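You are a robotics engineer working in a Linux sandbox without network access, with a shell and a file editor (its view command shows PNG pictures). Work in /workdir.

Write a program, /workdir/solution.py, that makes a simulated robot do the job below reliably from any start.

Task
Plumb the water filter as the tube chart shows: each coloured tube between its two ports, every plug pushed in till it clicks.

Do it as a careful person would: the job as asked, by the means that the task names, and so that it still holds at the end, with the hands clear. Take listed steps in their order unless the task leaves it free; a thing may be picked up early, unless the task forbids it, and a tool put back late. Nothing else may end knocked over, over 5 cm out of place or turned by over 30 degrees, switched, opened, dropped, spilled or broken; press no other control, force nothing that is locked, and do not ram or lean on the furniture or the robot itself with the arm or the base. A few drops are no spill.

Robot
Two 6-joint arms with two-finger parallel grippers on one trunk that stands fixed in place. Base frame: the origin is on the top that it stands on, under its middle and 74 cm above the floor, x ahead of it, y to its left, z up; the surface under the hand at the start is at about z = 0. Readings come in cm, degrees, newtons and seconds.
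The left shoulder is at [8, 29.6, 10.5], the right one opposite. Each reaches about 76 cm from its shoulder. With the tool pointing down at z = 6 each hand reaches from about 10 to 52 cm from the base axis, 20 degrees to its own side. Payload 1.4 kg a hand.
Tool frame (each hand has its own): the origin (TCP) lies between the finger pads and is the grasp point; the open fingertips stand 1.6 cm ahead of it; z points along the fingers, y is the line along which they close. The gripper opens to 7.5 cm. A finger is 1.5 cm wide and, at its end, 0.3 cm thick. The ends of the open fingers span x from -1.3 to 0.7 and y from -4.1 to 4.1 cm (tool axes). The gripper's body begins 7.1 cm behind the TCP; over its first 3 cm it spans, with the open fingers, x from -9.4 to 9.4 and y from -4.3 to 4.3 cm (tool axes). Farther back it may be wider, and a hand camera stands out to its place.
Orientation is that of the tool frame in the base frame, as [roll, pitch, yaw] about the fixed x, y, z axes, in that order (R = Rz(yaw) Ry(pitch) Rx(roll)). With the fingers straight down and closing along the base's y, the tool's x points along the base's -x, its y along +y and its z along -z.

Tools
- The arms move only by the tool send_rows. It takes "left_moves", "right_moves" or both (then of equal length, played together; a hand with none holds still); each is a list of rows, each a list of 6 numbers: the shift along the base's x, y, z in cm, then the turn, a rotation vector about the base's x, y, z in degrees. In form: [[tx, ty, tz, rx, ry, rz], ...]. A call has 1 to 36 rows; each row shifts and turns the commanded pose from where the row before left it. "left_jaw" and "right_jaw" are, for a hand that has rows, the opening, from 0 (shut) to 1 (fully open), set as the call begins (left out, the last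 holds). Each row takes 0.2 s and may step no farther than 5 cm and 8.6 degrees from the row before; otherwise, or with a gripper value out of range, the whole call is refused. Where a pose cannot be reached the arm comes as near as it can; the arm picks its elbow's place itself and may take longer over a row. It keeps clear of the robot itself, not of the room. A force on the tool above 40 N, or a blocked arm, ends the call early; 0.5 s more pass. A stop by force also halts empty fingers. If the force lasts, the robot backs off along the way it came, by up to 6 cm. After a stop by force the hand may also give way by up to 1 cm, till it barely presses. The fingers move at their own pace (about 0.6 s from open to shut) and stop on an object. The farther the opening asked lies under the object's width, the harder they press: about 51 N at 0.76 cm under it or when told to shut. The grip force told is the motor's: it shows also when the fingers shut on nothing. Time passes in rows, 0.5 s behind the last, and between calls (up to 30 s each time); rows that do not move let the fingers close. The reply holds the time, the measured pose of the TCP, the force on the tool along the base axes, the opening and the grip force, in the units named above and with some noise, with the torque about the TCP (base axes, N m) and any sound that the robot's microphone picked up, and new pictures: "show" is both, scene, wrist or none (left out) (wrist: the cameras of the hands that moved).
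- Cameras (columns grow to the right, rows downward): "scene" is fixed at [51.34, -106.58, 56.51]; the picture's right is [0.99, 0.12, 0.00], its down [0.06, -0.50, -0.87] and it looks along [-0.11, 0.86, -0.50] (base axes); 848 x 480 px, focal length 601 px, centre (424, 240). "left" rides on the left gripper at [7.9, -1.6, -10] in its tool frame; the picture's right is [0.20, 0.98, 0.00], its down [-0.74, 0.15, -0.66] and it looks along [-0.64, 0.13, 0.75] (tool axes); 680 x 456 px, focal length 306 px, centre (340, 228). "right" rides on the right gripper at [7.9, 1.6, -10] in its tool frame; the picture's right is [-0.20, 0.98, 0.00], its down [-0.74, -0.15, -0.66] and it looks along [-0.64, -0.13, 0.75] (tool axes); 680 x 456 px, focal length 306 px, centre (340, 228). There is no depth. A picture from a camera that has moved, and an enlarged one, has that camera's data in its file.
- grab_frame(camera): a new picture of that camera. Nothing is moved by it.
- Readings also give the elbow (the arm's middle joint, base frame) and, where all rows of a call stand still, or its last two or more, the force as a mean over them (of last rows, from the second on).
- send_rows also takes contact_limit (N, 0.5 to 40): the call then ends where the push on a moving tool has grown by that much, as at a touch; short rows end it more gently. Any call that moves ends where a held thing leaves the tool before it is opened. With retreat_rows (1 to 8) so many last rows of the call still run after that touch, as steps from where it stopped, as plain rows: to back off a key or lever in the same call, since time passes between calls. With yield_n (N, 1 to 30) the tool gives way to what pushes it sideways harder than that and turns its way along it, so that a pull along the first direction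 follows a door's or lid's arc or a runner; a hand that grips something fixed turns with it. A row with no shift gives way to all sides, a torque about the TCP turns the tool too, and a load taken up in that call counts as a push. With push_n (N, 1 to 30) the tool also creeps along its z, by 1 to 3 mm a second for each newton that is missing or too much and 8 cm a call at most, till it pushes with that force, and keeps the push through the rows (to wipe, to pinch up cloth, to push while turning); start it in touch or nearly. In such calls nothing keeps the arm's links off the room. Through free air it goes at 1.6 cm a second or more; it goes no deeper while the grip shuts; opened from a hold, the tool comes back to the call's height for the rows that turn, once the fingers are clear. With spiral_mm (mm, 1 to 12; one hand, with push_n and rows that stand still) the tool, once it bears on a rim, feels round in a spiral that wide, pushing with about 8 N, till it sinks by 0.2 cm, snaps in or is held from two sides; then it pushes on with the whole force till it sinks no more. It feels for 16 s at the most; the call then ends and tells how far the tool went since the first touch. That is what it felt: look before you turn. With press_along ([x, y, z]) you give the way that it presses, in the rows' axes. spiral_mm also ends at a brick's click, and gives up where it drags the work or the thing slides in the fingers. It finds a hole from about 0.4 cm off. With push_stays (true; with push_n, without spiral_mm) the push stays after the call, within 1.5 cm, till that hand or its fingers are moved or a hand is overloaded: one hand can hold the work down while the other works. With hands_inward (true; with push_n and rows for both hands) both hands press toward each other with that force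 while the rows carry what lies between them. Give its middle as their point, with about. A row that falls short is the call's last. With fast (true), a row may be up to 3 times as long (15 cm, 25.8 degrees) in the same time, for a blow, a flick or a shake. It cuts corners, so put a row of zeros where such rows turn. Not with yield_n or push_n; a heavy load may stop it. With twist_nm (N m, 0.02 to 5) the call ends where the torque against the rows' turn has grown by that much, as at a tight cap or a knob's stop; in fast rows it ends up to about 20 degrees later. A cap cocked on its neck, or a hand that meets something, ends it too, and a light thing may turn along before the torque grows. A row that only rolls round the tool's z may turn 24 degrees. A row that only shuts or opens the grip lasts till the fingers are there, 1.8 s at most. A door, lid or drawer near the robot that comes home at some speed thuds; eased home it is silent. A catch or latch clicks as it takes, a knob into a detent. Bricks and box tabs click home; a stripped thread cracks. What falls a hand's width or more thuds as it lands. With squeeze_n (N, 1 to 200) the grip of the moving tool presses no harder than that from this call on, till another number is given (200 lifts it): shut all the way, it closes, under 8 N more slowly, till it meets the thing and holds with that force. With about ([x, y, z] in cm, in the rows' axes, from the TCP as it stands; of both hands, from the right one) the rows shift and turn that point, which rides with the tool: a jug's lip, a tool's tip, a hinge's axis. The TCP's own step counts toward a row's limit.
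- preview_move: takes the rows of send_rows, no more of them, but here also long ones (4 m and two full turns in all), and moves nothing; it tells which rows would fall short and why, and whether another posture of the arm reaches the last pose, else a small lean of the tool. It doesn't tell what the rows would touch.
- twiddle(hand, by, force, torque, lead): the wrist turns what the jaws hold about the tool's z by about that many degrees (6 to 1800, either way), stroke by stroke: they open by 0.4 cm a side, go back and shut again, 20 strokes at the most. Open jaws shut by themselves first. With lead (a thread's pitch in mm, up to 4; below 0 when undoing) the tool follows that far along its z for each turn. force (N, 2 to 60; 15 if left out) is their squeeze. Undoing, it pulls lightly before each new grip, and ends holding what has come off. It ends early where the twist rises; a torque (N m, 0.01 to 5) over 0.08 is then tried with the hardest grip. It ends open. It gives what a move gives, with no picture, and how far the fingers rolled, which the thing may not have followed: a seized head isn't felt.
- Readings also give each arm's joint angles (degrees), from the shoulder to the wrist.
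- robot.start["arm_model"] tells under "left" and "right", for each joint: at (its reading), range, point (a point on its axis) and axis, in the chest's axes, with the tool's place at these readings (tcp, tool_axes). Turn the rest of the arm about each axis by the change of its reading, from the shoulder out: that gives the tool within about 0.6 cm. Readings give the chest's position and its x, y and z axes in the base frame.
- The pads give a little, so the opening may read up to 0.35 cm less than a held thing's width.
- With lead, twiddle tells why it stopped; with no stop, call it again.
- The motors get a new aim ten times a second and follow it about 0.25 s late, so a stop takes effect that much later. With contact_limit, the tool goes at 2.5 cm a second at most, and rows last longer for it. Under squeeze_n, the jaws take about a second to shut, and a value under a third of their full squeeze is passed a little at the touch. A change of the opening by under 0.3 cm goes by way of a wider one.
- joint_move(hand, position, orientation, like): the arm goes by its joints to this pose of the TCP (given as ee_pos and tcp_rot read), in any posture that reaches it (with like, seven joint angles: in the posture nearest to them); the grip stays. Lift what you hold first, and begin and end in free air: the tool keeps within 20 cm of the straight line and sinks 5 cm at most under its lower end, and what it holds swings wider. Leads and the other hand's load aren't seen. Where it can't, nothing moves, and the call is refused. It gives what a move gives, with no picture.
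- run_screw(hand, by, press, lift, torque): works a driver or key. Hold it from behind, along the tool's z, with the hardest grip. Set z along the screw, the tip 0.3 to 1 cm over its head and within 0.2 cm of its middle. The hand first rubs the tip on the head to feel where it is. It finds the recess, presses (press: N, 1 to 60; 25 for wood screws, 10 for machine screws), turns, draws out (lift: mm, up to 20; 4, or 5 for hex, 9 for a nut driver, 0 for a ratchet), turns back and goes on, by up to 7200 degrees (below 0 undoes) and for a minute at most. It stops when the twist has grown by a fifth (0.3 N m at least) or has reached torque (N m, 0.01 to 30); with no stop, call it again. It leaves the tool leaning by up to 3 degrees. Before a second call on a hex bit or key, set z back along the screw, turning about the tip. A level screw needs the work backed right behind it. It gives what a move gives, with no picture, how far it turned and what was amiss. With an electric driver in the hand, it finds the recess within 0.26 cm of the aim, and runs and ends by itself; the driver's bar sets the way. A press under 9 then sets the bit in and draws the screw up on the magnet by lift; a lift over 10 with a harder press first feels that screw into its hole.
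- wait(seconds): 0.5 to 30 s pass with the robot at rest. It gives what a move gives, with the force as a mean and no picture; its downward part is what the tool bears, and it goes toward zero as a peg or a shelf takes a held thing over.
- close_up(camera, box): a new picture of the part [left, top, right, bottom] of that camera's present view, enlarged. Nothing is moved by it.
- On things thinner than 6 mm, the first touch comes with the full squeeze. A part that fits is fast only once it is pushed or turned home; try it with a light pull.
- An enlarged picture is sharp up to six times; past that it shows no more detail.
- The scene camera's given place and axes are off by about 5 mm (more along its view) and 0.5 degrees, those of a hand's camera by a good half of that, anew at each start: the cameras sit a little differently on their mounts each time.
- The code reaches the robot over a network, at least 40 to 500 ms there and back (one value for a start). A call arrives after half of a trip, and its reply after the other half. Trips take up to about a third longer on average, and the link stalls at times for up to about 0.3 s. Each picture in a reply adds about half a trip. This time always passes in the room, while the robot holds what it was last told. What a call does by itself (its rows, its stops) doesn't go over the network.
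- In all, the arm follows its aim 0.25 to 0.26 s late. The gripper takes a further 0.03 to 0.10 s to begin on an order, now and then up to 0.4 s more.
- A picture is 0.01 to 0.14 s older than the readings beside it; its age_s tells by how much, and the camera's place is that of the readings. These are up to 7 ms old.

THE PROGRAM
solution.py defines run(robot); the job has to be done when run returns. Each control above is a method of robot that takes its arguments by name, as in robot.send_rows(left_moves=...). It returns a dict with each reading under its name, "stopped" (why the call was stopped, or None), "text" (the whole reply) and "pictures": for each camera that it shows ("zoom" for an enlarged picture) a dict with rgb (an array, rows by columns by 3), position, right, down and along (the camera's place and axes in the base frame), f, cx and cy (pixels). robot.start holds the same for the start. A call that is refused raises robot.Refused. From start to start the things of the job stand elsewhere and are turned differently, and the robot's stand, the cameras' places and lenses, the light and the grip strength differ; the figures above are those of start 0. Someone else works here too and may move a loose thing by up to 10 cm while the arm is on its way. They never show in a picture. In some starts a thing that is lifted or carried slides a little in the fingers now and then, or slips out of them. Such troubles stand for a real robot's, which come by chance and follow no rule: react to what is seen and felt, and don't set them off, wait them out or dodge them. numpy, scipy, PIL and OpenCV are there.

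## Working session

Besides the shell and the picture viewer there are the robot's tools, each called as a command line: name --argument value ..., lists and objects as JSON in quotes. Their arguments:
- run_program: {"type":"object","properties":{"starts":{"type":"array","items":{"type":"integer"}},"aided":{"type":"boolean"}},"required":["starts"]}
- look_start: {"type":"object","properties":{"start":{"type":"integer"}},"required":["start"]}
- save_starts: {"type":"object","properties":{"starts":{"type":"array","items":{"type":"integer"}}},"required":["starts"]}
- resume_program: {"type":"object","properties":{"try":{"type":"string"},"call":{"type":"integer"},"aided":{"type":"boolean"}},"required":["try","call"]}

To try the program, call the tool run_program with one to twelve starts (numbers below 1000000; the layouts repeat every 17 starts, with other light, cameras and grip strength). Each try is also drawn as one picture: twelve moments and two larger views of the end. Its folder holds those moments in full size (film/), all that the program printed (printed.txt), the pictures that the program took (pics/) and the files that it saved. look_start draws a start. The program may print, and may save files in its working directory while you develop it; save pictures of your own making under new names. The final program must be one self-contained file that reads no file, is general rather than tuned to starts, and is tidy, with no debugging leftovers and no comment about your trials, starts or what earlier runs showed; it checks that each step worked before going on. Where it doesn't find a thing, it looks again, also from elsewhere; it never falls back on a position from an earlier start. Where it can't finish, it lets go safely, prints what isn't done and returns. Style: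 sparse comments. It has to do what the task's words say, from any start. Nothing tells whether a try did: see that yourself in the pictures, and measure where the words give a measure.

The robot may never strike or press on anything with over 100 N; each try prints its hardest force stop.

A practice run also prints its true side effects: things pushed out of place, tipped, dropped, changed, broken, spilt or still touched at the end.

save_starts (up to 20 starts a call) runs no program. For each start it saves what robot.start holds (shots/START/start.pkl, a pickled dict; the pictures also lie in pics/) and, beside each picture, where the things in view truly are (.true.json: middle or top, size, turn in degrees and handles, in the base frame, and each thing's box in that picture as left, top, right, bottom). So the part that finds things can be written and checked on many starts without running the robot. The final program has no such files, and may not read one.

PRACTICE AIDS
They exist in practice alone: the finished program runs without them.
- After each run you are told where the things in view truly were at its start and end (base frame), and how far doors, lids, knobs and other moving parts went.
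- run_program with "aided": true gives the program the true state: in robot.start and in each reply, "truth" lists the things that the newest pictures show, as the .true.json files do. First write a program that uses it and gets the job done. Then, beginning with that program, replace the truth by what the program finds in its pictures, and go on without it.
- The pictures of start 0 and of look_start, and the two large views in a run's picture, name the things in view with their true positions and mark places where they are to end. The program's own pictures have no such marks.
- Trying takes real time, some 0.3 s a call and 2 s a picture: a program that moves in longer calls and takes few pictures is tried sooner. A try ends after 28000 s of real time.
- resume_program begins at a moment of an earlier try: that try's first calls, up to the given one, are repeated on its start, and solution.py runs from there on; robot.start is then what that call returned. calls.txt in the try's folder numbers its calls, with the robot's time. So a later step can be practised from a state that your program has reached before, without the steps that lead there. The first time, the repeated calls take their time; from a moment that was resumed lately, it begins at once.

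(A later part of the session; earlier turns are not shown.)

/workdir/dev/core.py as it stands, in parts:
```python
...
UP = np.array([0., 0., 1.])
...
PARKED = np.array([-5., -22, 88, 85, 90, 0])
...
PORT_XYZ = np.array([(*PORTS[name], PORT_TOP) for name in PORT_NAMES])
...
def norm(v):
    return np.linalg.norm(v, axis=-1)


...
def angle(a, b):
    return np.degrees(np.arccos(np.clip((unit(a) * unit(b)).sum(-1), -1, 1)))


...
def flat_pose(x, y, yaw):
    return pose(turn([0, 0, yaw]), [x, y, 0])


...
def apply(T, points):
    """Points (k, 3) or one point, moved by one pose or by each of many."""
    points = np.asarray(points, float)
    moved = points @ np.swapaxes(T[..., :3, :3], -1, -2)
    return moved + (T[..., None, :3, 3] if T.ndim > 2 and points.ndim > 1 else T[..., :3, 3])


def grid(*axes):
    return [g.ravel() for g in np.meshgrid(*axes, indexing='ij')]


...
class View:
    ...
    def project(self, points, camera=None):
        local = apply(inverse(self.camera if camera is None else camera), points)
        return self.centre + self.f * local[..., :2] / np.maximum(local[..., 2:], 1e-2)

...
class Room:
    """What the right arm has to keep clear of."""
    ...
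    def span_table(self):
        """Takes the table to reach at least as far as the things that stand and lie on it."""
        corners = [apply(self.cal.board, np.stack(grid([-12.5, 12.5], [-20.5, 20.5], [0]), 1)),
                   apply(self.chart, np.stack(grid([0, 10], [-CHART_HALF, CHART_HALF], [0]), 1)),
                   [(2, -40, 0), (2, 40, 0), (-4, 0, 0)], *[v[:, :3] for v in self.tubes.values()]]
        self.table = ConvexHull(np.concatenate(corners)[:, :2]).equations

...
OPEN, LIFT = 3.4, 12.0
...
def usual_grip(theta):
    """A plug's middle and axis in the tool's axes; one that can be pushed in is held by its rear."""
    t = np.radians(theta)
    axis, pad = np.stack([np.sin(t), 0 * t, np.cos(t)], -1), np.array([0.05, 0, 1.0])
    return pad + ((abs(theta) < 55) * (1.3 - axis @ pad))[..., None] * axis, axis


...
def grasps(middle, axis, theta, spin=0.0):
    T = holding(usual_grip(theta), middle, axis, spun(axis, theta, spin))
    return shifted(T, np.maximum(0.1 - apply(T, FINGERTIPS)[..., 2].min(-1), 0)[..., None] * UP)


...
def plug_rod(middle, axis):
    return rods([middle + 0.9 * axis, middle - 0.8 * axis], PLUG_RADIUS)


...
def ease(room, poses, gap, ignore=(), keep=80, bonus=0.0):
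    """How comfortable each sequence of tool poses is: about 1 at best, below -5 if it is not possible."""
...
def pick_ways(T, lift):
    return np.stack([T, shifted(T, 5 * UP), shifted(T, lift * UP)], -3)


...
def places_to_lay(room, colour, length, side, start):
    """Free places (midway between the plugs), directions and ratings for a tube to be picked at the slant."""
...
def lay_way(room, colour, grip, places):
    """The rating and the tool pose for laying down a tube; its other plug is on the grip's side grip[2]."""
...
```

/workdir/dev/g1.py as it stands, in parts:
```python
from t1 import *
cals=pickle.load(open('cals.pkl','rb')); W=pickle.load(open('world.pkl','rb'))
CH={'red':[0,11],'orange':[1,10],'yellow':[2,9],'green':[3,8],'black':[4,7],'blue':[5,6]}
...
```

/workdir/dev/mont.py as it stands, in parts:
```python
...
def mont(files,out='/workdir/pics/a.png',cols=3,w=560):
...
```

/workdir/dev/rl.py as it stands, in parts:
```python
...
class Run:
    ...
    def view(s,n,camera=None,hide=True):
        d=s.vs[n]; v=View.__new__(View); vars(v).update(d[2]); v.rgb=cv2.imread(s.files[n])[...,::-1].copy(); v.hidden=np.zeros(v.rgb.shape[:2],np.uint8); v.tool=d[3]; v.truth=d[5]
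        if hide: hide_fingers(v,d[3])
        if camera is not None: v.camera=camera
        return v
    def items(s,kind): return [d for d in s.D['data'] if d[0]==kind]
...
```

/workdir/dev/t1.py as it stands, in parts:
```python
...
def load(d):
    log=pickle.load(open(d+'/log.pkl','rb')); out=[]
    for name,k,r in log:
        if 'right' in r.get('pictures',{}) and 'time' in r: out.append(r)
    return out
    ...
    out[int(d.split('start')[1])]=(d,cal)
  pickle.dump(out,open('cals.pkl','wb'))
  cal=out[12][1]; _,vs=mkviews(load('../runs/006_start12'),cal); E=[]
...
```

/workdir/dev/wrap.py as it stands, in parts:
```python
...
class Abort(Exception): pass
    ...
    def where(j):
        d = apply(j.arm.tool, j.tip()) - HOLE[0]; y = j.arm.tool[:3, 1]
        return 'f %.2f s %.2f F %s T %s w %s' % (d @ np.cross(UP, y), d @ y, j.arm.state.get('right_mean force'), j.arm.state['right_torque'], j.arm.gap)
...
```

```bash
cd /workdir/runs; cut -c1-230 022_start2/log.txt
```

```text
  16   36  < calibrate  = True [ -0.24  -0.98  -0.12   0.     0.02   0.17  -0.65  -2.4    1.95   0.09  -0.04  -0.11  -0.     0.13   0.13   0.05   0.09   0.39   0.38  33.81 -25.78  -2.96] [20.4s]
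  16   36  < read_chart  = ([ 54.49 -19.24   0.  ] {red:[ 0 11] orange:[ 1 10]})  [4.7s]
  16   36  < lying_plugs  = (([ 39.22 -52.25   0.75] [-0.24  0.97  0.  ] 0.83) ([ 34.11 -53.27   0.75] [-0.24  0.97  0.  ] 0.71))  [2.4s]
  16   36  < lying_plugs  = (([49.06  1.37  0.75] [ 0.11 -0.99  0.  ] 0.88) ([43.84  0.87  0.75] [ 0.1  -0.99  0.  ] 0.87))  [2.1s]
  16   36  < lying_plugs  = (([ 15.49 -52.11   0.75] [-0.1   0.99  0.  ] 0.88) ([ 20.66 -51.64   0.75] [-0.12  0.99  0.  ] 0.83))  [1.3s]
  16   36  < lying_plugs  = (([17.03  2.04  0.75] [-0.1 -1.   0. ] 0.80) ([22.22  1.61  0.75] [-0.11 -0.99  0.  ] 0.78))  [1.1s]
  16   36  < lying_plugs  = (([ 52.14 -48.99   0.75] [0.11 0.99 0.  ] 0.62) ([ 57.31 -49.49   0.75] [0.1 1.  0. ] 0.61))  [1.0s]
  16   36  < lying_plugs  = (([37.34  1.11  0.75] [ 0.06 -1.    0.  ] 0.85) ([32.12  0.81  0.75] [ 0.06 -1.    0.  ] 0.81))  [1.1s]
  16   36  == step red [] cpu 38 real 107
  16   36  > find_free (red)
  17   70   < travel ([-36.17   9.49  97.81  62.7  102.48  93.23]) = None err [ 0.06 -0.54  0.38  0.19 -0.82 -0.  ] 
  18   70   < follow_filter  = False [ 33.81 -25.78  -2.96] 
  18   70   < lying_plugs  = (([ 39.29 -52.26   0.75] [-0.22  0.97  0.  ] 0.91) ([ 34.16 -53.41   0.75] [-0.21  0.98  0.  ] 0.87)) [33.8, -53.3, 0.8] y16 t90 [38.9, -52.2, 0.8] y-172 t90 [0.9s]
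  18   70  < find_free  = (([ 39.29 -52.26   0.75] [-0.22  0.97  0.  ] 0.91) ([ 34.16 -53.41   0.75] [-0.21  0.98  0.  ] 0.87))  [1.2s]
  18   70  < first_ports  = {1:(2.65 0 10.00) -1:(2.87 11 0.00)}  [5.4s]
  18   70  > take (red ([ 39.29 -52.26   0.75] [-0.22  0.97  0.  ] 0.91) 110.00 0.00 (([ 34.16 -53.41   0.75] [-0.21  0.98  0.  ] 0.87)))
  19   82   < travel ([-31.79  22.55  89.56  53.73 106.81  41.42] 3.40) = None err [-0.23 -0.36  0.52 -0.39  0.27  0.08] 
  20   82   confirm ([ 39.37 -51.91   0.75] [-0.22  0.98  0.  ] [0.73]) from ([ 39.29 -52.26   0.75] [-0.22  0.97  0.  ]) [33.8, -53.3, 0.8] y16 t90 [38.9, -52.2, 0.8] y-172 t90
  24   88   < settle  = None err [ 0.02 -0.03 -0.1 ] rot [-0.05  0.1   0.13] 
  25   90   < grip (0) = 1.34  
  25   90  > lift (red 12.00)
  26   92  > lay_down (red [ 38.88 -59.33   2.13])
  27   96   < travel ([-36.68  24.44  72.21  73.31 119.09 112.46]) = None err [ 0.21 -0.22 -0.39  0.04  0.06 -0.67] 
  29  100   < settle  = None err [-0.02 -0.04  0.03] rot [-0.14  0.06 -0.31] 
  30  102   < grip (2.60) = 2.61  
  31  103  == step red [] cpu 47 real 185
  31  103  > find_free (red)
  32  106   < travel ([-38.61  16.78  90.01  64.38 105.2  108.91]) = None err [ 0.01  0.3  -0.76  0.19 -0.19 -0.04] 
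  33  106   < follow_filter  = False [ 33.81 -25.78  -2.96] 
  33  106   < lying_plugs  = (([ 35.08 -55.18   0.75] [0.8 0.6 0. ] 0.93) ([ 38.45 -60.08   0.75] [0.83 0.56 0.  ] 0.93)) [35.5, -55.4, 0.8] y-42 t90 [38.8, -60.3, 0.8] y118 t90 
  33  106  < find_free  = (([ 35.08 -55.18   0.75] [0.8 0.6 0. ] 0.93) ([ 38.45 -60.08   0.75] [0.83 0.56 0.  ] 0.93))  [0.6s]
  33  106  > take (red ([ 35.08 -55.18   0.75] [0.8 0.6 0. ] 0.93) -45.00 0.00 (([ 38.45 -60.08   0.75] [0.83 0.56 0.  ] 0.93)))
  34  113   < travel ([-55.66  25.68  89.91  67.24  47.98 -95.63] 3.40) = None err [ 0.05 -0.8   0.46  0.44  0.39  0.09] 
  35  113   confirm ([ 35.09 -55.1    0.75] [0.79 0.61 0.  ] [0.61]) from ([ 35.08 -55.18   0.75] [0.8 0.6 0. ]) [35.5, -55.4, 0.8] y-42 t90 [38.8, -60.3, 0.8] y118 t90
  37  117   < settle  = None err [ 0.   -0.01 -0.08] rot [-0.24 -0.09  0.16] 
  38  118   < grip (0) = 1.28  
  38  118  > lift (red 9)
  40  128  < travel ([-5.11 22.08 93.79 66.79 47.25 85.  ]) = None err [-0.06  0.44 -2.39  2.25  0.4  -1.25] [1.0s]
  40  128  > seat (red 11 0.00 3.50)
  41  128    < follow_filter  = True [ 33.81 -25.78  -2.96] 
  41  128   < sight_hole (red 11) = [ 42.87 -15.08   6.1 ] off [0. 0. 0.] 
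  42  128   < held_plug  = (([-0.44  0.08  1.38] [-0.7  -0.02  0.71]) 0.57) from [-0.35 -0.    1.46] th -44.9 -> -44.4 [43.1, -18.5, 12.2] y87 t2 [38.8, -18.1, 10.3] y87 t11 [0.5s]
  45  134   < settle  = None err [-0.08  0.03 -0.17] rot [0.23 0.18 0.02] 
  46  136   < depth  = 0.00 f 0.03 s -0.12 F [-0.01, -1.13, 10.68] T [0.01, 0.05, 0.0] w 1.28 
  49  141   < settle  = None err [ 0.01 -0.04 -0.09] rot [-0.27 -0.1  -0.05] 
  50  143   < depth  = 0.76 f -0.37 s 0.05 F [1.02, 0.74, 6.54] T [0.1, 0.01, -0.02] w 1.28 
  53  148   < settle  = None err [-0.1  -0.02  0.05] rot [ 0.02 -0.1  -0.05] 
  54  150   < depth  = -0.04 f -0.06 s -0.08 F [0.02, -0.38, 9.38] T [0.04, -0.01, 0.02] w 1.28 
  56  153   < settle  = None err [-0.08  0.01  0.  ] rot [ 0.03  0.19 -0.08] 
  57  156   < depth  = 0.80 f -0.26 s 0.03 F [-1.5, -0.05, 7.3] T [0.06, 0.03, 0.0] w 1.28 
  60  160   < settle  = None err [0.05 0.04 0.37] rot [ 0.02 -0.46  0.12] 
  61  162   < depth  = -0.03 f 0.17 s 0.29 F [0.49, -0.5, 9.49] T [0.02, 0.02, -0.01] w 1.28 
  63  166   < settle  = None err [ 0.04  0.01 -0.12] rot [-0.08 -0.17  0.08] 
  64  168   < depth  = -0.01 f 0.05 s 0.09 F [0.52, -0.51, 10.29] T [0.04, 0.02, -0.03] w 1.28 
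  67  173   < settle  = None err [-0.09 -0.01 -0.08] rot [-0.17  0.02  0.07] 
  68  175   < depth  = -0.01 f -0.25 s -0.32 F [0.57, 0.51, 9.9] T [0.05, -0.02, -0.03] w 1.28 
  70  179   < settle  = None err [-0.07 -0.03  0.11] rot [ 0.12 -0.11  0.05] 
  71  181   < depth  = 0.01 f -0.19 s 0.32 F [-0.17, 0.26, 10.15] T [0.03, 0.1, 0.03] w 1.28 
  73  184   < settle  = None err [0.01 0.07 0.02] rot [0.13 0.01 0.16] 
  74  186   < depth  = -0.01 f -0.36 s -0.28 F [0.96, 0.46, 9.72] T [0.05, 0.02, 0.0] w 1.28 
  77  191   < settle  = None err [ 0.04 -0.09 -0.16] rot [-0.27 -0.35 -0.08] 
  78  194   < depth  = -0.01 f -0.56 s -0.02 F [-0.37, -0.33, 9.48] T [0.03, 0.02, 0.02] w 1.28 
  79  196  x seat its plug did not find the hole
  79  196  > let_go (red)
  80  197   > lay_down (red [12.63 -5.96  1.77])
  81  206    < travel ([ 91.6  -24.1  124.92  53.37 130.11  51.18]) = None err [-0.45 -0.29 -0.33 -0.08 -0.74 -1.09] 
  83  210    < settle  = None err [-0.05  0.05  0.1 ] rot [-0.18 -0.04  0.05] 
  84  212    < grip (2.60) = 2.60  
  85  213  == step red [] cpu 54 real 349
  85  213  > find_free (red)
  86  218   < travel ([ 66.91 -18.93 121.76  68.13 100.38  87.27]) = None err [ 0.3   0.29 -0.31  0.26  0.51 -0.22] 
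  87  218   < follow_filter  = False [ 33.81 -25.78  -2.96] 
  87  218   < lying_plugs  = (([14.23 -4.96  0.75] [0.88 0.48 0.  ] 1.00) ([16.81 -9.95  0.75] [0.89 0.46 0.  ] 0.98)) [14.7, -5.3, 0.8] y-52 t90 [17.2, -10.3, 0.8] y116 t90 [0.5s]
  87  218  < find_free  = (([14.23 -4.96  0.75] [0.88 0.48 0.  ] 1.00) ([16.81 -9.95  0.75] [0.89 0.46 0.  ] 0.98))  [1.0s]
  87  218  > take (red ([14.23 -4.96  0.75] [0.88 0.48 0.  ] 1.00) -45.00 0.00 (([16.81 -9.95  0.75] [0.89 0.46 0.  ] 0.98)))
  88  223   < travel ([ 90.91 -20.32 139.    36.16 130.48  52.19] 3.40) = None err [-0.77 -0.49 -0.72  0.98 -0.98  0.4 ] 
  89  223   confirm ([14.11 -4.98  0.75] [0.87 0.49 0.  ] [0.77]) from ([14.23 -4.96  0.75] [0.88 0.48 0.  ]) [14.7, -5.3, 0.8] y-52 t90 [17.2, -10.3, 0.8] y116 t90
  91  227   < settle  = None err [-0.05 -0.04 -0.03] rot [-0.35 -0.15  0.18] 
  92  228   < grip (0) = 1.34  
  92  228  > lift (red 9)
  94  238  < travel ([-5.1  22.03 93.62 66.99 47.38 85.02]) = None err [ 0.34 -0.49 -0.44  0.45  1.15  0.13] [0.7s]
  94  238  > seat (red 11 0.00 3.50)
  95  238    < follow_filter  = True [ 33.81 -25.78  -2.96] 
  95  238   < sight_hole (red 11) = [ 42.87 -15.08   6.1 ] off [0. 0. 0.] 
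  96  238   < held_plug  = (([-0.43  0.02  1.48] [-0.72  0.    0.69]) 0.61) from [-0.39 -0.    1.52] th -44.7 -> -46.4 [42.8, -18.2, 12.3] y87 t2 [38.6, -17.4, 10.3] y86 t10 
  98  242   < settle  = None err [-0.04  0.02 -0.  ] rot [ 0.31  0.23 -0.17] 
  99  244   < depth  = 1.30 f -0.26 s 0.00 F [1.25, 0.46, 5.44] T [0.08, 0.0, 0.01] w 1.34 
 100  246       !  ['heard: snap'] F [-0.1, 0.2, 20.1] at [42.67, -16.45, 7.45]
 100  246    < depth  = 2.18 f -0.40 s -0.09 F [0.04, 0.19, 20.29] T [0.1, 0.03, 0.0] w 1.34 
 101  248    < depth  = 1.55 f -0.08 s 0.09 F [1.04, -0.77, -6.45] T [-0.12, 0.03, 0.04] w 1.34 
 102  250   < push_home  = None  
 103  251   < grip (3.00) = 3.02  
 104  254  == step red [np.int64(11)] cpu 57 real 404
 104  254  > find_raised (red [[ 38.58 -14.85   8.6 ]] 7)
 105  256   < travel ([-13.64  25.53  96.45  59.43  43.85  79.15]) = None err [-0.03  0.06 -1.11  1.03 -0.07 -0.1 ] 
 106  256   < follow_filter  = True [ 33.81 -25.78  -2.96] 
 107  260   < travel ([ -9.36   0.63 118.41  57.29  59.57  29.76]) = None err [-0.39  0.43 -0.34  0.59 -0.75 -0.23] 
 108  260   < follow_filter  = True [ 33.81 -25.78  -2.96] 
 108  260   < raised_plugs  = (([ 38.79 -15.39   8.51] [ 0.09 -0.12 -0.99] 0.65)) [43.1, -16.0, 6.9] y86 t0 [39.0, -16.2, 8.1] y87 t8 [2.4s]
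 108  260  < find_raised  = (([ 38.79 -15.39   8.51] [ 0.09 -0.12 -0.99] 0.65))  [3.2s]
 108  260  second_grasp (2.02 -35.00 170.00 250.00)
 108  260  > take_hanging (red ([ 38.79 -15.39   8.51] [ 0.09 -0.12 -0.99] 0.65) -35.00 170.00)
 110  274   < travel ([ 56.09  19.52 105.14  63.79 134.47 -81.8 ] 3.40) = None err [-0.37 -0.4   0.05 -0.11 -0.52 -0.53] [1.5s]
 111  274   confirm ([ 38.82 -15.37   8.51] [ 0.09 -0.12 -0.99] [0.51]) from ([ 38.79 -15.39   8.51] [ 0.09 -0.12 -0.99]) [43.1, -16.0, 6.9] y86 t0 [39.0, -16.2, 8.1] y87 t8
 113  278   < settle  = None err [-0.   -0.05 -0.09] rot [-0.3   0.17  0.08] 
 114  279   < grip (0) = 1.36  
 115  283  > seat (red 0 250.00 1.50)
 116  283   < sight_hole (red 0) = [29.73 -7.81  6.1 ] off [0.02 0.   0.  ] 
 117  283   < held_plug  = (([-0.27 -0.    1.45] [-0.61  0.01  0.79]) 0.60) from [-0.29 -0.    1.43] th -35.1 -> -37.5 [43.1, -15.9, 6.9] y86 t1 [28.1, -7.8, 9.8] y105 t2 [0.6s]
 119  287   < settle  = None err [-0.04  0.01  0.01] rot [-0.12  0.06  0.41] 
 120  289   < depth  = 1.05 f -0.20 s 0.11 F [1.99, 0.65, 5.29] T [-0.02, -0.03, -0.01] w 1.36 
 121  291       !  ['heard: snap'] F [-0.6, -0.4, 21.1] at [29.36, -7.44, 9.01]
 121  291    < depth  = 1.92 f -0.37 s 0.14 F [-0.13, 0.12, 21.17] T [-0.06, -0.1, -0.01] w 1.36 
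 122  293    < depth  = 1.45 f 0.11 s 0.10 F [-1.14, -1.33, -5.44] T [0.11, 0.12, -0.02] w 1.36 
 123  295   < push_home  = None  
 124  296   < grip (3.00) = 3.07  
 125  298  == step orange [] cpu 63 real 473
 125  298  > find_free (orange)
 126  302   < travel ([ 59.13  28.18  90.8   40.51 125.98 -85.  ]) = None err [ 0.33 -0.4   0.34  0.03  0.35  0.37] 
 127  302   < follow_filter  = False [ 33.81 -25.78  -2.96] 
 127  302   < lying_plugs  = (([49.15  0.79  0.75] [ 0.1 -1.   0. ] 1.01) ([43.99  0.3   0.75] [ 0.11 -0.99  0.  ] 1.01)) [44.4, -0.7, 0.8] y175 t90 [49.5, -0.2, 0.8] y16 t90 
 127  302  < find_free  = (([49.15  0.79  0.75] [ 0.1 -1.   0. ] 1.01) ([43.99  0.3   0.75] [ 0.11 -0.99  0.  ] 1.01))  [1.0s]
 127  302  < first_ports  = {1:(2.90 1 0.00) -1:(2.22 10 0.00)}  [2.8s]
 127  302  > take (orange ([49.15  0.79  0.75] [ 0.1 -1.   0. ] 1.01) -95.00 15.00 (([43.99  0.3   0.75] [ 0.11 -0.99  0.  ] 1.01)))
 129  319   < travel ([ 31.66  40.32  64.82  59.02  93.7  113.32] 3.40) = None err [ 0.3   0.49 -0.94  0.32  0.66 -0.34] [0.8s]
 130  319   confirm ([49.18  0.95  0.76] [ 0.1 -1.  -0. ] [0.99]) from ([49.15  0.79  0.75] [ 0.1 -1.   0. ]) [44.4, -0.7, 0.8] y175 t90 [49.5, -0.2, 0.8] y16 t90
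 133  324   < settle  = None err [-0.06  0.01  0.04] rot [ 0.06  0.04 -0.1 ] 
 134  325   < grip (0) = 1.36  
 134  325  > lift (orange 12.00)
 135  328  > lay_down (orange [14.39 -5.35  2.06])
 136  334   < travel ([ 53.05  -3.2  106.66  69.56  71.98  31.53]) = None err [-0.37  0.4   0.12 -0.33  0.25 -0.04] [0.6s]
 139  339   < settle  = None err [-0.04 -0.03 -0.07] rot [ 0.03 -0.07  0.03] 
 140  341   < grip (2.60) = 2.54  
 141  342  == step orange [] cpu 72 real 546
 141  342  > find_free (orange)
 142  345   < travel ([ 50.     0.06 110.32  70.3   81.28  32.23]) = None err [-0.31 -0.05 -0.48  0.23 -0.42 -0.54] 
 143  345   < follow_filter  = False [ 33.81 -25.78  -2.96] 
 143  345   < lying_plugs  = (([14.09 -4.91  0.75] [0.94 0.35 0.  ] 0.99) ([ 15.84 -10.36   0.75] [0.96 0.27 0.  ] 0.98)) [16.3, -10.8, 0.8] y-85 t90 [14.6, -5.3, 0.8] y146 t90 
 143  345  < find_free  = (([14.09 -4.91  0.75] [0.94 0.35 0.  ] 0.99) ([ 15.84 -10.36   0.75] [0.96 0.27 0.  ] 0.98))  [0.7s]
 143  345  > take (orange ([ 15.84 -10.36   0.75] [0.96 0.27 0.  ] 0.98) -45.00 0.00 (([14.09 -4.91  0.75] [0.94 0.35 0.  ] 0.99)))
 144  349   < travel ([ 88.45 -26.8  141.93  48.02 134.05  64.6 ] 3.40) = None err [-0.07  0.75 -0.63  0.82  0.19  0.91] 
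 145  349   confirm ([ 15.7  -10.34   0.75] [0.95 0.3  0.  ] [0.77]) from ([ 15.84 -10.36   0.75] [0.96 0.27 0.  ]) [16.3, -10.8, 0.8] y-85 t90 [14.6, -5.3, 0.8] y146 t90
 147  352   < settle  = None err [-0.   -0.07 -0.04] rot [-0.14 -0.16  0.2 ] 
 148  354   < grip (0) = 1.33  
 148  354  > lift (orange 9)
 150  363  < travel ([ -7.13 -14.03 132.48  66.62  47.2   82.14]) = None err [ 0.63 -0.91 -0.07  0.04  0.66  1.39] [0.6s]
 150  363  > seat (orange 1 0.00 3.50)
 151  363    < follow_filter  = False [ 33.81 -25.78  -2.96] 
 151  363   x sight_hole its port is not where it was
 151  363  x seat its port is not where it was
 151  363  > let_go (orange)
 152  364   > lay_down (orange [ 14.61 -10.41   1.77])
 153  374    < travel ([ 87.17 -30.03 127.62  61.04 132.21  57.78]) = None err [-1.09  0.37 -1.08  0.23 -1.57 -1.29] [0.5s]
 155  378    < settle  = None err [-0.04 -0.03 -0.04] rot [ 0.17 -0.07 -0.14] 
 156  380    < grip (2.60) = 2.60  
 157  382  > inspect ()
 158  386   < travel ([ 53.68 -28.27 110.83  74.85 119.78 111.35]) = None err [ 0.56  0.4  -0.48  0.13  0.57  0.11] 
 159  386   < follow_filter  = True [ 33.81 -25.78  -2.96] 
 160  389   < travel ([ 12.3  -36.44 112.68  78.87 114.59  95.  ]) = None err [ 0.01 -0.19 -0.12  0.14 -0.02  0.36] 
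 161  389   < follow_filter  = True [ 33.81 -25.78  -2.96] 
 161  389  == step orange [] cpu 79 real 623
 161  389  > find_free (orange)
 162  393   < travel ([ 33.3  -22.4  132.29  65.67  71.01  90.54]) = None err [-0.69  0.06 -0.55  0.86  0.54 -0.56] 
 163  393   < follow_filter  = False [ 33.81 -25.78  -2.96] 
 163  393   < lying_plugs  = (([14.06 -5.3   0.75] [0.93 0.36 0.  ] 1.00) ([15.89 -9.97  0.75] [0.94 0.35 0.  ] 0.98)) [16.4, -10.5, 0.8] y-87 t90 [14.6, -5.8, 0.8] y118 t90 [0.8s]
 163  393  < find_free  = (([14.06 -5.3   0.75] [0.93 0.36 0.  ] 1.00) ([15.89 -9.97  0.75] [0.94 0.35 0.  ] 0.98))  [1.1s]
 163  393  > take (orange ([15.89 -9.97  0.75] [0.94 0.35 0.  ] 0.98) -45.00 0.00 (([14.06 -5.3   0.75] [0.93 0.36 0.  ] 1.00)))
 164  399   < travel ([ 87.38 -29.2  143.59  44.08 132.24  57.6 ] 3.40) = None err [ 0.38  1.08 -0.51  0.36 -0.32  0.71] 
 165  399   confirm ([ 15.78 -10.09   0.75] [0.93 0.37 0.  ] [0.76]) from ([15.89 -9.97  0.75] [0.94 0.35 0.  ]) [16.4, -10.5, 0.8] y-87 t90 [14.6, -5.8, 0.8] y118 t90
 167  402   < settle  = None err [ 0.01 -0.06 -0.1 ] rot [-0.23 -0.08  0.05] 
 168  404   < grip (0) = 1.34  
 168  404  > lift (orange 9)
 170  412  < travel ([ -7.08 -14.04 132.52  66.52  47.25  82.21]) = None err [ 0.52 -0.78 -0.43  0.33  0.8   0.53] 
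 170  412  > seat (orange 1 0.00 3.50)
 171  412    < follow_filter  = False [ 33.81 -25.78  -2.96] 
 171  412   < sight_hole (orange 1) = [ 25.9 -14.2   6.1] off [0. 0. 0.] 
 172  412   < held_plug  = (([-0.28 -0.04  1.59] [-0.78  0.01  0.63]) 0.55) from [-0.39  0.    1.49] th -45.0 -> -51.0 [25.8, -17.1, 12.1] y-96 t2 [29.7, -16.9, 10.0] y-95 t11 
 174  416   < settle  = None err [-0.01  0.06 -0.04] rot [ 0.07  0.17 -0.04] 
 175  419   < depth  = 0.39 f 0.01 s -0.06 F [-0.07, -3.29, 10.81] T [-0.02, 0.03, 0.0] w 1.34 
 177  422   < settle  = None err [ 0.06 -0.04  0.12] rot [-0.13 -0.1  -0.06] 
 178  424   < depth  = 1.05 f -0.28 s -0.13 F [0.63, 1.81, 4.76] T [0.14, -0.03, -0.01] w 1.33 
 179  426       !  ['heard: snap'] F [-1.3, 1.6, 20.9] at [25.66, -15.82, 7.48]
 179  426    < depth  = 2.05 f -0.43 s -0.12 F [-0.71, 1.5, 21.4] T [0.01, 0.1, 0.01] w 1.33 
 180  428    < depth  = 1.42 f -0.13 s 0.09 F [-2.58, -1.33, -3.46] T [-0.23, 0.05, -0.01] w 1.33 
 181  430   < push_home  = None  
 182  431   < grip (3.00) = 3.02  
 183  434  == step orange [np.int64(1)] cpu 82 real 715
 183  434  > find_raised (orange [[ 30.19 -14.42   8.6 ]] 7)
 184  436   < travel ([-18.48  -5.72 129.87  67.97  42.89  74.66]) = None err [ 0.4  -0.17 -0.09  0.02 -0.06 -0.06] 
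 185  436   < follow_filter  = True [ 33.81 -25.78  -2.96] 
 186  440   < travel ([ 11.53 -45.91 143.22  58.61  79.18  74.65]) = None err [-1.39  0.4  -0.2   0.12 -0.68 -0.64] 
 187  440   < follow_filter  = False [ 33.81 -25.78  -2.96] 
 187  440   < raised_plugs  = (([ 30.05 -17.27   5.04] [-0.23 -0.11 -0.97] 0.56) ([ 32.53 -14.58  12.57] [-0.56 -0.11 -0.82] 0.53)) [26.1, -14.9, 7.0] y-96 t2 [30.0, -18.0, 4.8] y-99 t13 [1.2s]
 188  444   < travel ([ 1.1  14.64 86.09 81.46 79.54 90.11]) = None err [ 0.16 -0.67  0.73 -0.56  0.17 -0.75] 
 189  444   < follow_filter  = True [ 33.81 -25.78  -2.96] 
 189  444   < raised_plugs  = (([ 30.04 -17.27   5.06] [-0.24 -0.1  -0.97] 0.56) ([ 32.52 -14.57  12.55] [-0.56 -0.1  -0.82] 0.53)) [26.1, -14.9, 7.0] y-96 t2 [30.0, -18.0, 4.8] y-99 t13 [1.9s]
 191  460   < travel ([ 74.61  19.81  96.23  76.97 139.83 -93.45]) = None err [-0.51 -0.7   0.62 -0.95  0.53  0.01] [2.5s]
 192  460   < follow_filter  = True [ 33.81 -25.78  -2.96] 
 192  460   < raised_plugs  = (([ 29.99 -17.29   5.13] [-0.22 -0.08 -0.97] 0.55) ([ 32.53 -14.58  12.56] [-0.56 -0.1  -0.82] 0.52)) [26.1, -14.9, 7.0] y-96 t2 [30.0, -18.0, 4.8] y-99 t13 [5.0s]
 192  460  < find_raised  = ()  [12.3s]
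 192  460  > find_raised (orange ([ 25.9  -14.2    7.25]) 24)
 192  460  x find_raised there is no place to look from
 192  460  > let_go (orange)
 193  467   < grip (3.00) = 3.02  
 193  467  == step orange [np.int64(1)] cpu 94 real 772
 193  467  > find_raised (orange [[ 30.19 -14.42   8.6 ]] 7)
 194  469   < travel ([ 76.98  23.11  92.16  80.18 139.23 -90.09]) = None err [-0.12  0.1   0.26 -0.53  0.02 -0.31] 
 195  469   < follow_filter  = True [ 33.81 -25.78  -2.96] 
 196  473   < travel ([ 79.43  -0.51 117.58  77.98 120.01 -46.97]) = None err [ 0.29  0.24 -0.05 -0.23 -0.31 -0.13] 
 197  473   < follow_filter  = False [ 33.81 -25.78  -2.96] 
 197  473   < raised_plugs  = (([ 29.91 -17.38   5.2 ] [-0.17 -0.09 -0.98] 0.67) ([ 29.41 -12.94  11.25] [-0.33  0.16 -0.93] 0.56)) [26.1, -14.9, 7.0] y-96 t2 [30.0, -18.0, 4.8] y-99 t13 [2.8s]
 197  473  < find_raised  = (([ 29.91 -17.38   5.2 ] [-0.17 -0.09 -0.98] 0.67) ([ 29.41 -12.94  11.25] [-0.33  0.16 -0.93] 0.56))  [3.6s]
 197  473  second_grasp (1.87 -35.00 310.00 350.00)
 197  473  > take_hanging (orange ([ 29.91 -17.38   5.2 ] [-0.17 -0.09 -0.98] 0.67) -35.00 310.00)
 199  491   < travel ([ -8.91  -3.55 125.57  65.91  64.    90.89] 3.40) = None err [ 0.   -0.15 -0.14  0.35  0.38  0.1 ] [4.0s]
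 200  491   confirm ([ 29.91 -17.12   5.17] [-0.17 -0.09 -0.98] [0.62]) from ([ 29.91 -17.38   5.2 ] [-0.17 -0.09 -0.98]) [26.1, -14.9, 7.0] y-96 t2 [30.0, -18.0, 4.8] y-99 t13
 204  498   < settle  = None err [0.07 0.05 0.03] rot [ 0.09 -0.14 -0.03] 
 205  499   < grip (0) = 1.35  
 206  503  > seat (orange 10 350.00 1.50)
 207  503   < sight_hole (orange 10) = [ 42.66 -22.21   6.1 ] off [ 0.15 -0.15  0.  ] 
 208  503   < held_plug  = (([-0.19  0.01  1.41] [-0.62  0.    0.78]) 0.58) from [-0.24  0.    1.38] th -35.1 -> -38.6 [26.2, -14.9, 7.0] y-97 t2 [41.4, -25.1, 9.6] y-95 t7 [0.5s]
 210  508   < settle  = None err [0.   0.08 0.01] rot [0.15 0.12 0.13] 
 211  510   < depth  = 1.09 f -0.08 s -0.10 F [-1.28, 1.11, 6.34] T [0.06, -0.09, 0.0] w 1.35 
 212  512       !  ['heard: snap'] F [-0.7, -0.7, 21.3] at [42.14, -23.46, 7.55]
 212  512    < depth  = 1.95 f -0.24 s -0.19 F [0.5, 0.17, 22.02] T [0.12, -0.05, 0.01] w 1.35 
 213  514    < depth  = 1.37 f 0.08 s -0.05 F [-0.61, -0.37, -5.15] T [-0.03, -0.02, 0.01] w 1.35 
 214  515   < push_home  = None  
 215  517   < grip (3.00) = 3.02  
 216  519  == step yellow [] cpu 104 real 889
 216  519  > find_free (yellow)
 217  523   < travel ([-54.04  13.47  94.03  81.77 106.02  41.12]) = None err [ 0.25  0.14 -0.37 -0.   -0.13  0.31] 
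 218  523   < follow_filter  = False [ 33.81 -25.78  -2.96] 
 218  523   < lying_plugs  = (([ 20.62 -51.69   0.75] [-0.1  1.   0. ] 0.94) ([ 15.36 -52.18   0.75] [-0.11  0.99  0.  ] 0.91)) [15.3, -52.2, 0.8] y10 t90 [20.4, -51.7, 0.8] y-179 t90 [0.6s]
 218  523  < find_free  = (([ 20.62 -51.69   0.75] [-0.1  1.   0. ] 0.94) ([ 15.36 -52.18   0.75] [-0.11  0.99  0.  ] 0.91))  [0.9s]
 218  523  < first_ports  = {1:(2.48 2 350.00) -1:(1.42 9 350.00)}  [2.4s]
 218  523  > let_go (yellow)
 219  530   < grip (3.00) = 3.02  
 219  530  == step yellow [] cpu 109 real 907
```

View /workdir/runs/022_start2/film.png

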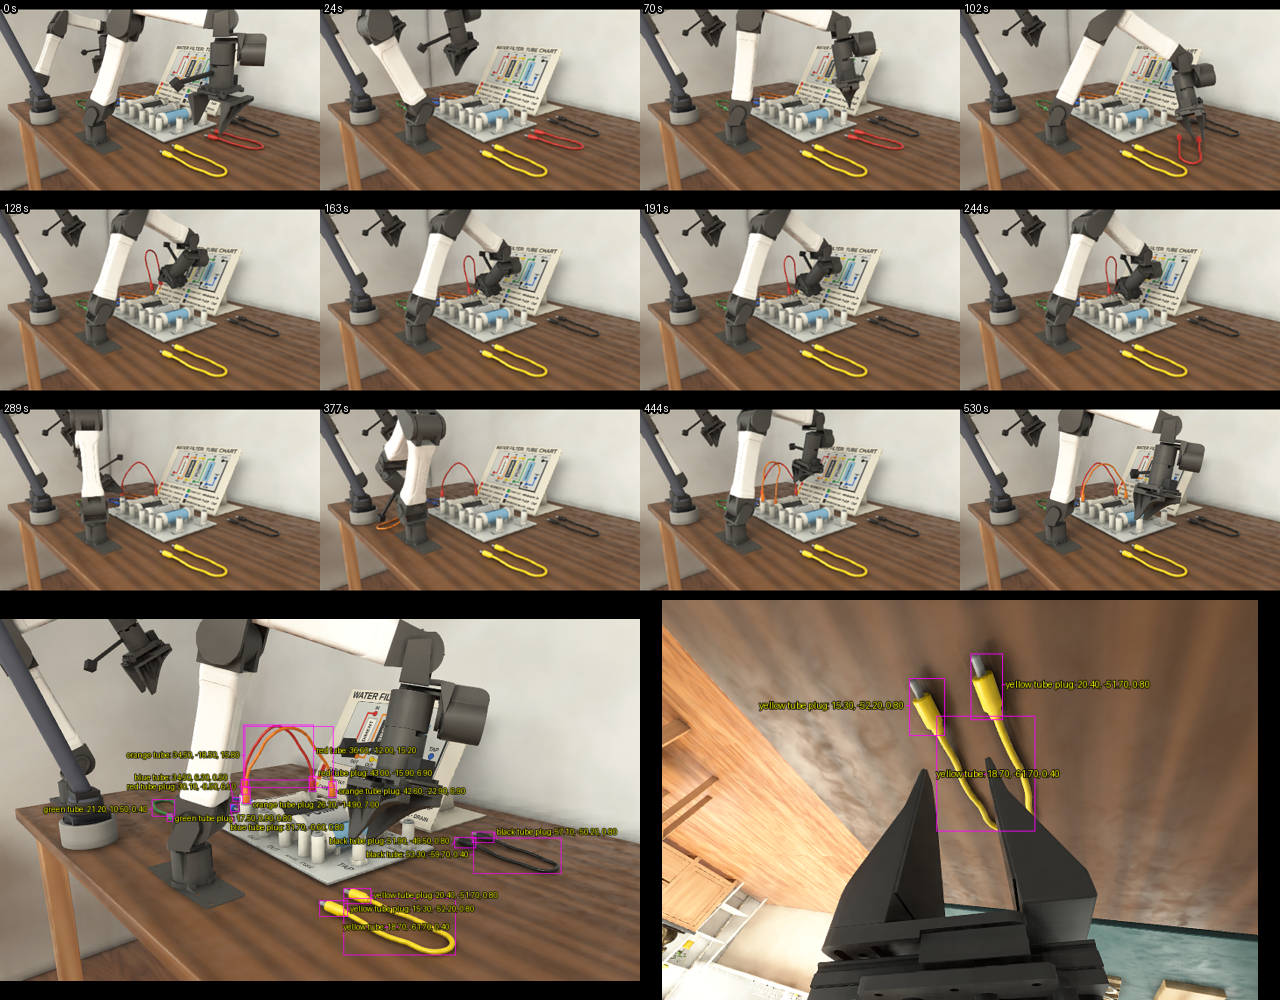

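```bash
cd /workdir/dev; cat mont.py rl.py; ls ../runs/022_start2/pics | tr '\n' ' '; python3 mont.py 2 680 $(ls ../runs/022_start2/pics/*.png | grep -E '/(041|095|151|171)_')
```

```text
import sys,glob
from PIL import Image, ImageDraw
def mont(files,out='/workdir/pics/a.png',cols=3,w=560):
    ims=[Image.open(f).convert('RGB') for f in files]
    h=max(int(i.height*w/i.width) for i in ims)
    rows=(len(ims)+cols-1)//cols
    W=Image.new('RGB',(w*cols,h*rows))
    for k,(i,f) in enumerate(zip(ims,files)):
        i=i.resize((w,int(i.height*w/i.width)),Image.LANCZOS); ImageDraw.Draw(i).text((3,3),f.split('/')[-1],fill=(255,0,255))
        W.paste(i,((k%cols)*w,(k//cols)*h))
    W.save(out)
if __name__=='__main__':
    cols,w=int(sys.argv[1]),int(sys.argv[2]); mont(sys.argv[3:],cols=cols,w=w)
import pickle,sys,glob,os,numpy as np,cv2
from core import *
import core
np.set_printoptions(precision=2, suppress=True, linewidth=220)
class Run:
    def __init__(s,name):
        s.dir=glob.glob('/workdir/runs/%s*'%name)[0]
        class U(pickle.Unpickler):
            def find_class(self,m,n):
                if hasattr(core,n) and not m.startswith(('numpy','builtins')): return getattr(core,n)
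                return super().find_class(m,n)
        s.U=U
        s.D=U(open(s.dir+'/data.pkl','rb')).load(); s.white=s.D['white']
        pics=sorted((f for f in glob.glob(s.dir+'/pics/*.png') if not os.path.basename(f).startswith('000')),key=lambda f:int(os.path.basename(f).split('_')[0]))
        vs=[d for d in s.D['data'] if d[0]=='view']
        assert len(pics)>=len(vs),(len(pics),len(vs))
        s.files={d[1]:f for d,f in zip(vs,pics[-len(vs):])}; s.vs={d[1]:d for d in vs}
    def view(s,n,camera=None,hide=True):
        d=s.vs[n]; v=View.__new__(View); vars(v).update(d[2]); v.rgb=cv2.imread(s.files[n])[...,::-1].copy(); v.hidden=np.zeros(v.rgb.shape[:2],np.uint8); v.tool=d[3]; v.truth=d[5]
        if hide: hide_fingers(v,d[3])
        if camera is not None: v.camera=camera
        return v
    def items(s,kind): return [d for d in s.D['data'] if d[0]==kind]
    def state(s,n): return s.U(open(s.dir+'/state_%d.pkl'%n,'rb')).load()
def tplugs(truth,colour):
    T=truth['things'] if isinstance(truth,dict) else truth
    return [t for t in T if t['name']==colour+' tube plug']
000_left.json 000_left.png 000_right.json 000_right.png 000_scene.json 000_scene.png 006_right.json 006_right.png 008_right.json 008_right.png 011_right.json 011_right.png 014_right.json 014_right.png 017_right.json 017_right.png 019_right.json 019_right.png 022_right.json 022_right.png 025_right.json 025_right.png 028_right.json 028_right.png 044_right.json 044_right.png 047_right.json 047_right.png 055_right.json 055_right.png 056_zoom.json 056_zoom.png 110_right.json 110_right.png 112_right.json 112_right.png 119_right.json 119_right.png 120_zoom.json 120_zoom.png 131_right.json 131_right.png 134_right.json 134_right.png 137_right.json 137_right.png 143_right.json 143_right.png 144_zoom.json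 144_zoom.png 155_right.json 155_right.png 159_right.json 159_right.png 173_right.json 173_right.png 175_right.json 175_right.png 182_right.json 182_right.png 191_right.json 191_right.png 193_right.json 193_right.png 195_right.json 195_right.png 198_right.json 198_right.png 204_right.json 204_right.png 205_zoom.json 205_zoom.png 219_right.json 219_right.png 221_right.json 221_right.png 224_right.json 224_right.png 227_right.json 227_right.png 231_right.json 231_right.png 233_right.json 233_right.png 236_right.json 236_right.png 244_right.json 244_right.png 245_zoom.json 245_zoom.png 256_right.json 256_right.png Traceback (most recent call last):
  File "/workdir/dev/mont.py", line 13, in <module>
    cols,w=int(sys.argv[1]),int(sys.argv[2]); mont(sys.argv[3:],cols=cols,w=w)
                                              ~~~~^^^^^^^^^^^^^^^^^^^^^^^^^^^^
  File "/workdir/dev/mont.py", line 5, in mont
    h=max(int(i.height*w/i.width) for i in ims)
ValueError: max() iterable argument is empty
```

```bash
cd /workdir/dev; cat > pv.py <<'E'
# pv.py RUN n n n : pictures of these calls, ports drawn, hidden part darkened
from rl import *
from mont import mont
R=Run(sys.argv[1]); fs=[]
B=flat_pose(*R.D['values'][19:])
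for n in map(int,sys.argv[2:]):
    v=R.view(n); im=v.rgb[...,::-1].copy(); 
    cs,_=cv2.findContours(v.hidden,cv2.RETR_LIST,cv2.CHAIN_APPROX_NONE); cv2.drawContours(im,cs,-1,(255,255,0),1)
    P=apply(B,PORT_XYZ)
    for k,(u,p) in enumerate(zip(v.project(P),P)):
        if abs(u).max()<2000: cv2.circle(im,tuple(np.int32(u)),2,(255,0,255),-1); cv2.putText(im,'%d %.0f'%(k,angle(v.camera[:3,3]-p,UP)),tuple(np.int32(u+8)),0,.4,(255,0,255))
    fs.append('/tmp/pv%d.png'%n); cv2.imwrite(fs[-1],im)
mont(fs,cols=2 if len(fs)<=4 else 3,w=680 if len(fs)<=4 else 520)
E
python3 pv.py 022_start2 41 95 151 171
```

```text
(no output)
```

View /workdir/pics/a.png

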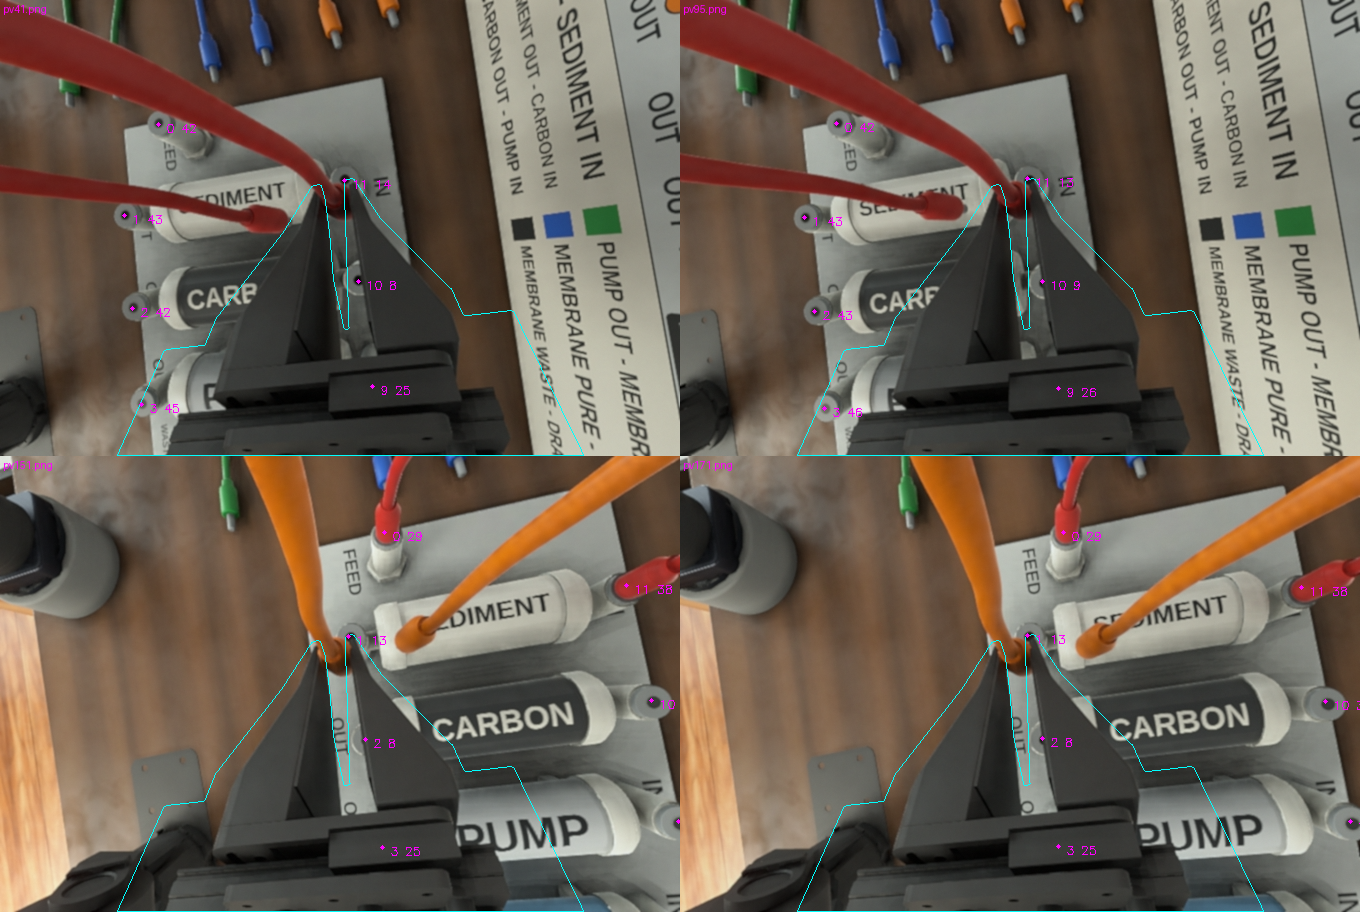

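```bash
cd /workdir/dev; cat > g3.py <<'E'
from t1 import *
cals=pickle.load(open('cals.pkl','rb')); W=pickle.load(open('world.pkl','rb'))
CH={'red':[0,11],'orange':[1,10],'yellow':[2,9],'green':[3,8],'black':[4,7],'blue':[5,6]}
def world(s):
    cal=cals[s][1]; room=Room(cal,PARKED); room.chart=W[s][1]; L={}
    for c,(pl,tr) in W[s][2].items():
        room.tubes[c]=np.concatenate([np.c_[tr,tr,np.full(len(tr),.5)]]+[plug_rod(*p[:2]) for p in pl]); L[c]=norm(tr-pl[0][0]).max()-.7
    room.span_table(); return room,L
if __name__=='__main__':
  for s,c in ((2,'yellow'),(5,'orange'),(6,'red'),(9,'red')):
    room,L=world(s); plugs=W[s][2][c][0]; print(s,c,[(p[0],p[1]) for p in plugs])
    theta, spin = grid(np.r_[np.arange(-130, -14, 5.), np.arange(60, 136, 5.)], np.arange(-180, 180, 15.))
    for plug in plugs:
        T = grasps(plug[0], plug[1], theta, spin)
        askew = abs(T[:, 2, 1]) + np.maximum(T[:, 2, 2] + 0.3, 0)
        bonus = -2 * askew - abs(abs(theta) - 90) / 150
        rated = ease(room, pick_ways(T, LIFT), OPEN, (c,), 60, bonus)
        for k in np.argsort(-rated)[:6]: print('  ',theta[k],spin[k],'%.2f'%rated[k])
        for part in (theta > 0, theta < -75, (theta < 0) & (theta >= -75)):
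            k = np.where(part, rated, -99).argmax()
            if rated[k]>-5:
              for side in (1,-1):
                P=places_to_lay(room,c,L[c],side,plug[0])
                print('   lay',theta[k],spin[k],side,len(P[0]),[ '%.2f'%lay_way(room,c,(*usual_grip(theta[k]),sd),P)[0] for sd in (1,-1)])
E
python3 g3.py
```

```text
2 yellow [(array([ 15.47, -52.12,   0.75]), array([-0.11,  0.99,  0.  ])), (array([ 20.64, -51.61,   0.75]), array([-0.12,  0.99,  0.  ]))]
   105.0 0.0 0.96
   100.0 0.0 0.96
   110.0 0.0 0.95
   115.0 0.0 0.91
   120.0 0.0 0.88
   125.0 0.0 0.85
   lay 105.0 0.0 1 294 ['0.40', '0.64']
   lay 105.0 0.0 -1 285 ['0.62', '0.83']
   105.0 0.0 0.96
   100.0 0.0 0.96
   110.0 0.0 0.95
   115.0 0.0 0.91
   120.0 0.0 0.88
   125.0 0.0 0.85
   lay 105.0 0.0 1 294 ['0.43', '0.67']
   lay 105.0 0.0 -1 286 ['0.65', '0.86']
5 orange [(array([47.21,  4.  ,  0.75]), array([ 0.03, -1.  ,  0.  ])), (array([41.94,  3.95,  0.75]), array([ 0.01, -1.  ,  0.  ]))]
   135.0 0.0 0.78
   130.0 0.0 0.24
   115.0 15.0 -0.04
   120.0 15.0 -0.05
   125.0 15.0 -0.07
   130.0 15.0 -0.09
   lay 135.0 0.0 1 283 ['-8.22', '-8.22']
   lay 135.0 0.0 -1 182 ['-8.23', '-8.23']
   120.0 0.0 0.88
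   125.0 0.0 0.85
   130.0 0.0 0.81
   135.0 0.0 0.77
   115.0 0.0 0.33
   125.0 15.0 -0.09
   lay 120.0 0.0 1 283 ['-8.25', '-8.25']
   lay 120.0 0.0 -1 182 ['-8.25', '-8.25']
6 red [(array([ 59.72, -37.96,   0.75]), array([-0.4 ,  0.92,  0.  ])), (array([ 64.56, -35.89,   0.75]), array([-0.39,  0.92,  0.  ]))]
   135.0 -15.0 -0.20
   115.0 -15.0 -0.31
   -90.0 0.0 -9.00
   90.0 0.0 -9.00
   -85.0 0.0 -9.03
   -95.0 0.0 -9.03
   lay 135.0 -15.0 1 300 ['-8.22', '-8.22']
   lay 135.0 -15.0 -1 294 ['-8.22', '-8.22']
   135.0 -15.0 -0.64
   90.0 0.0 -9.00
   -90.0 0.0 -9.00
   95.0 0.0 -9.03
   -85.0 0.0 -9.03
   85.0 0.0 -9.03
   lay 135.0 -15.0 1 300 ['-8.25', '-8.25']
   lay 135.0 -15.0 -1 294 ['-8.25', '-8.25']
9 red [(array([ 59.01, -38.31,   0.75]), array([-0.87,  0.5 ,  0.  ])), (array([ 61.18, -34.7 ,   0.75]), array([-0.91,  0.42,  0.  ]))]
   120.0 0.0 -0.08
   130.0 15.0 -0.25
   115.0 -15.0 -0.30
   125.0 15.0 -0.54
   -90.0 0.0 -9.00
   90.0 0.0 -9.00
   lay 120.0 0.0 1 288 ['-8.25', '-8.25']
   lay 120.0 0.0 -1 277 ['-8.25', '-8.25']
   130.0 0.0 0.81
   125.0 0.0 0.79
   135.0 0.0 0.78
   120.0 -15.0 -0.03
   125.0 -15.0 -0.04
   130.0 -15.0 -0.06
   lay 130.0 0.0 1 286 ['-8.27', '-8.27']
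   lay 130.0 0.0 -1 277 ['-8.27', '-8.27']
```

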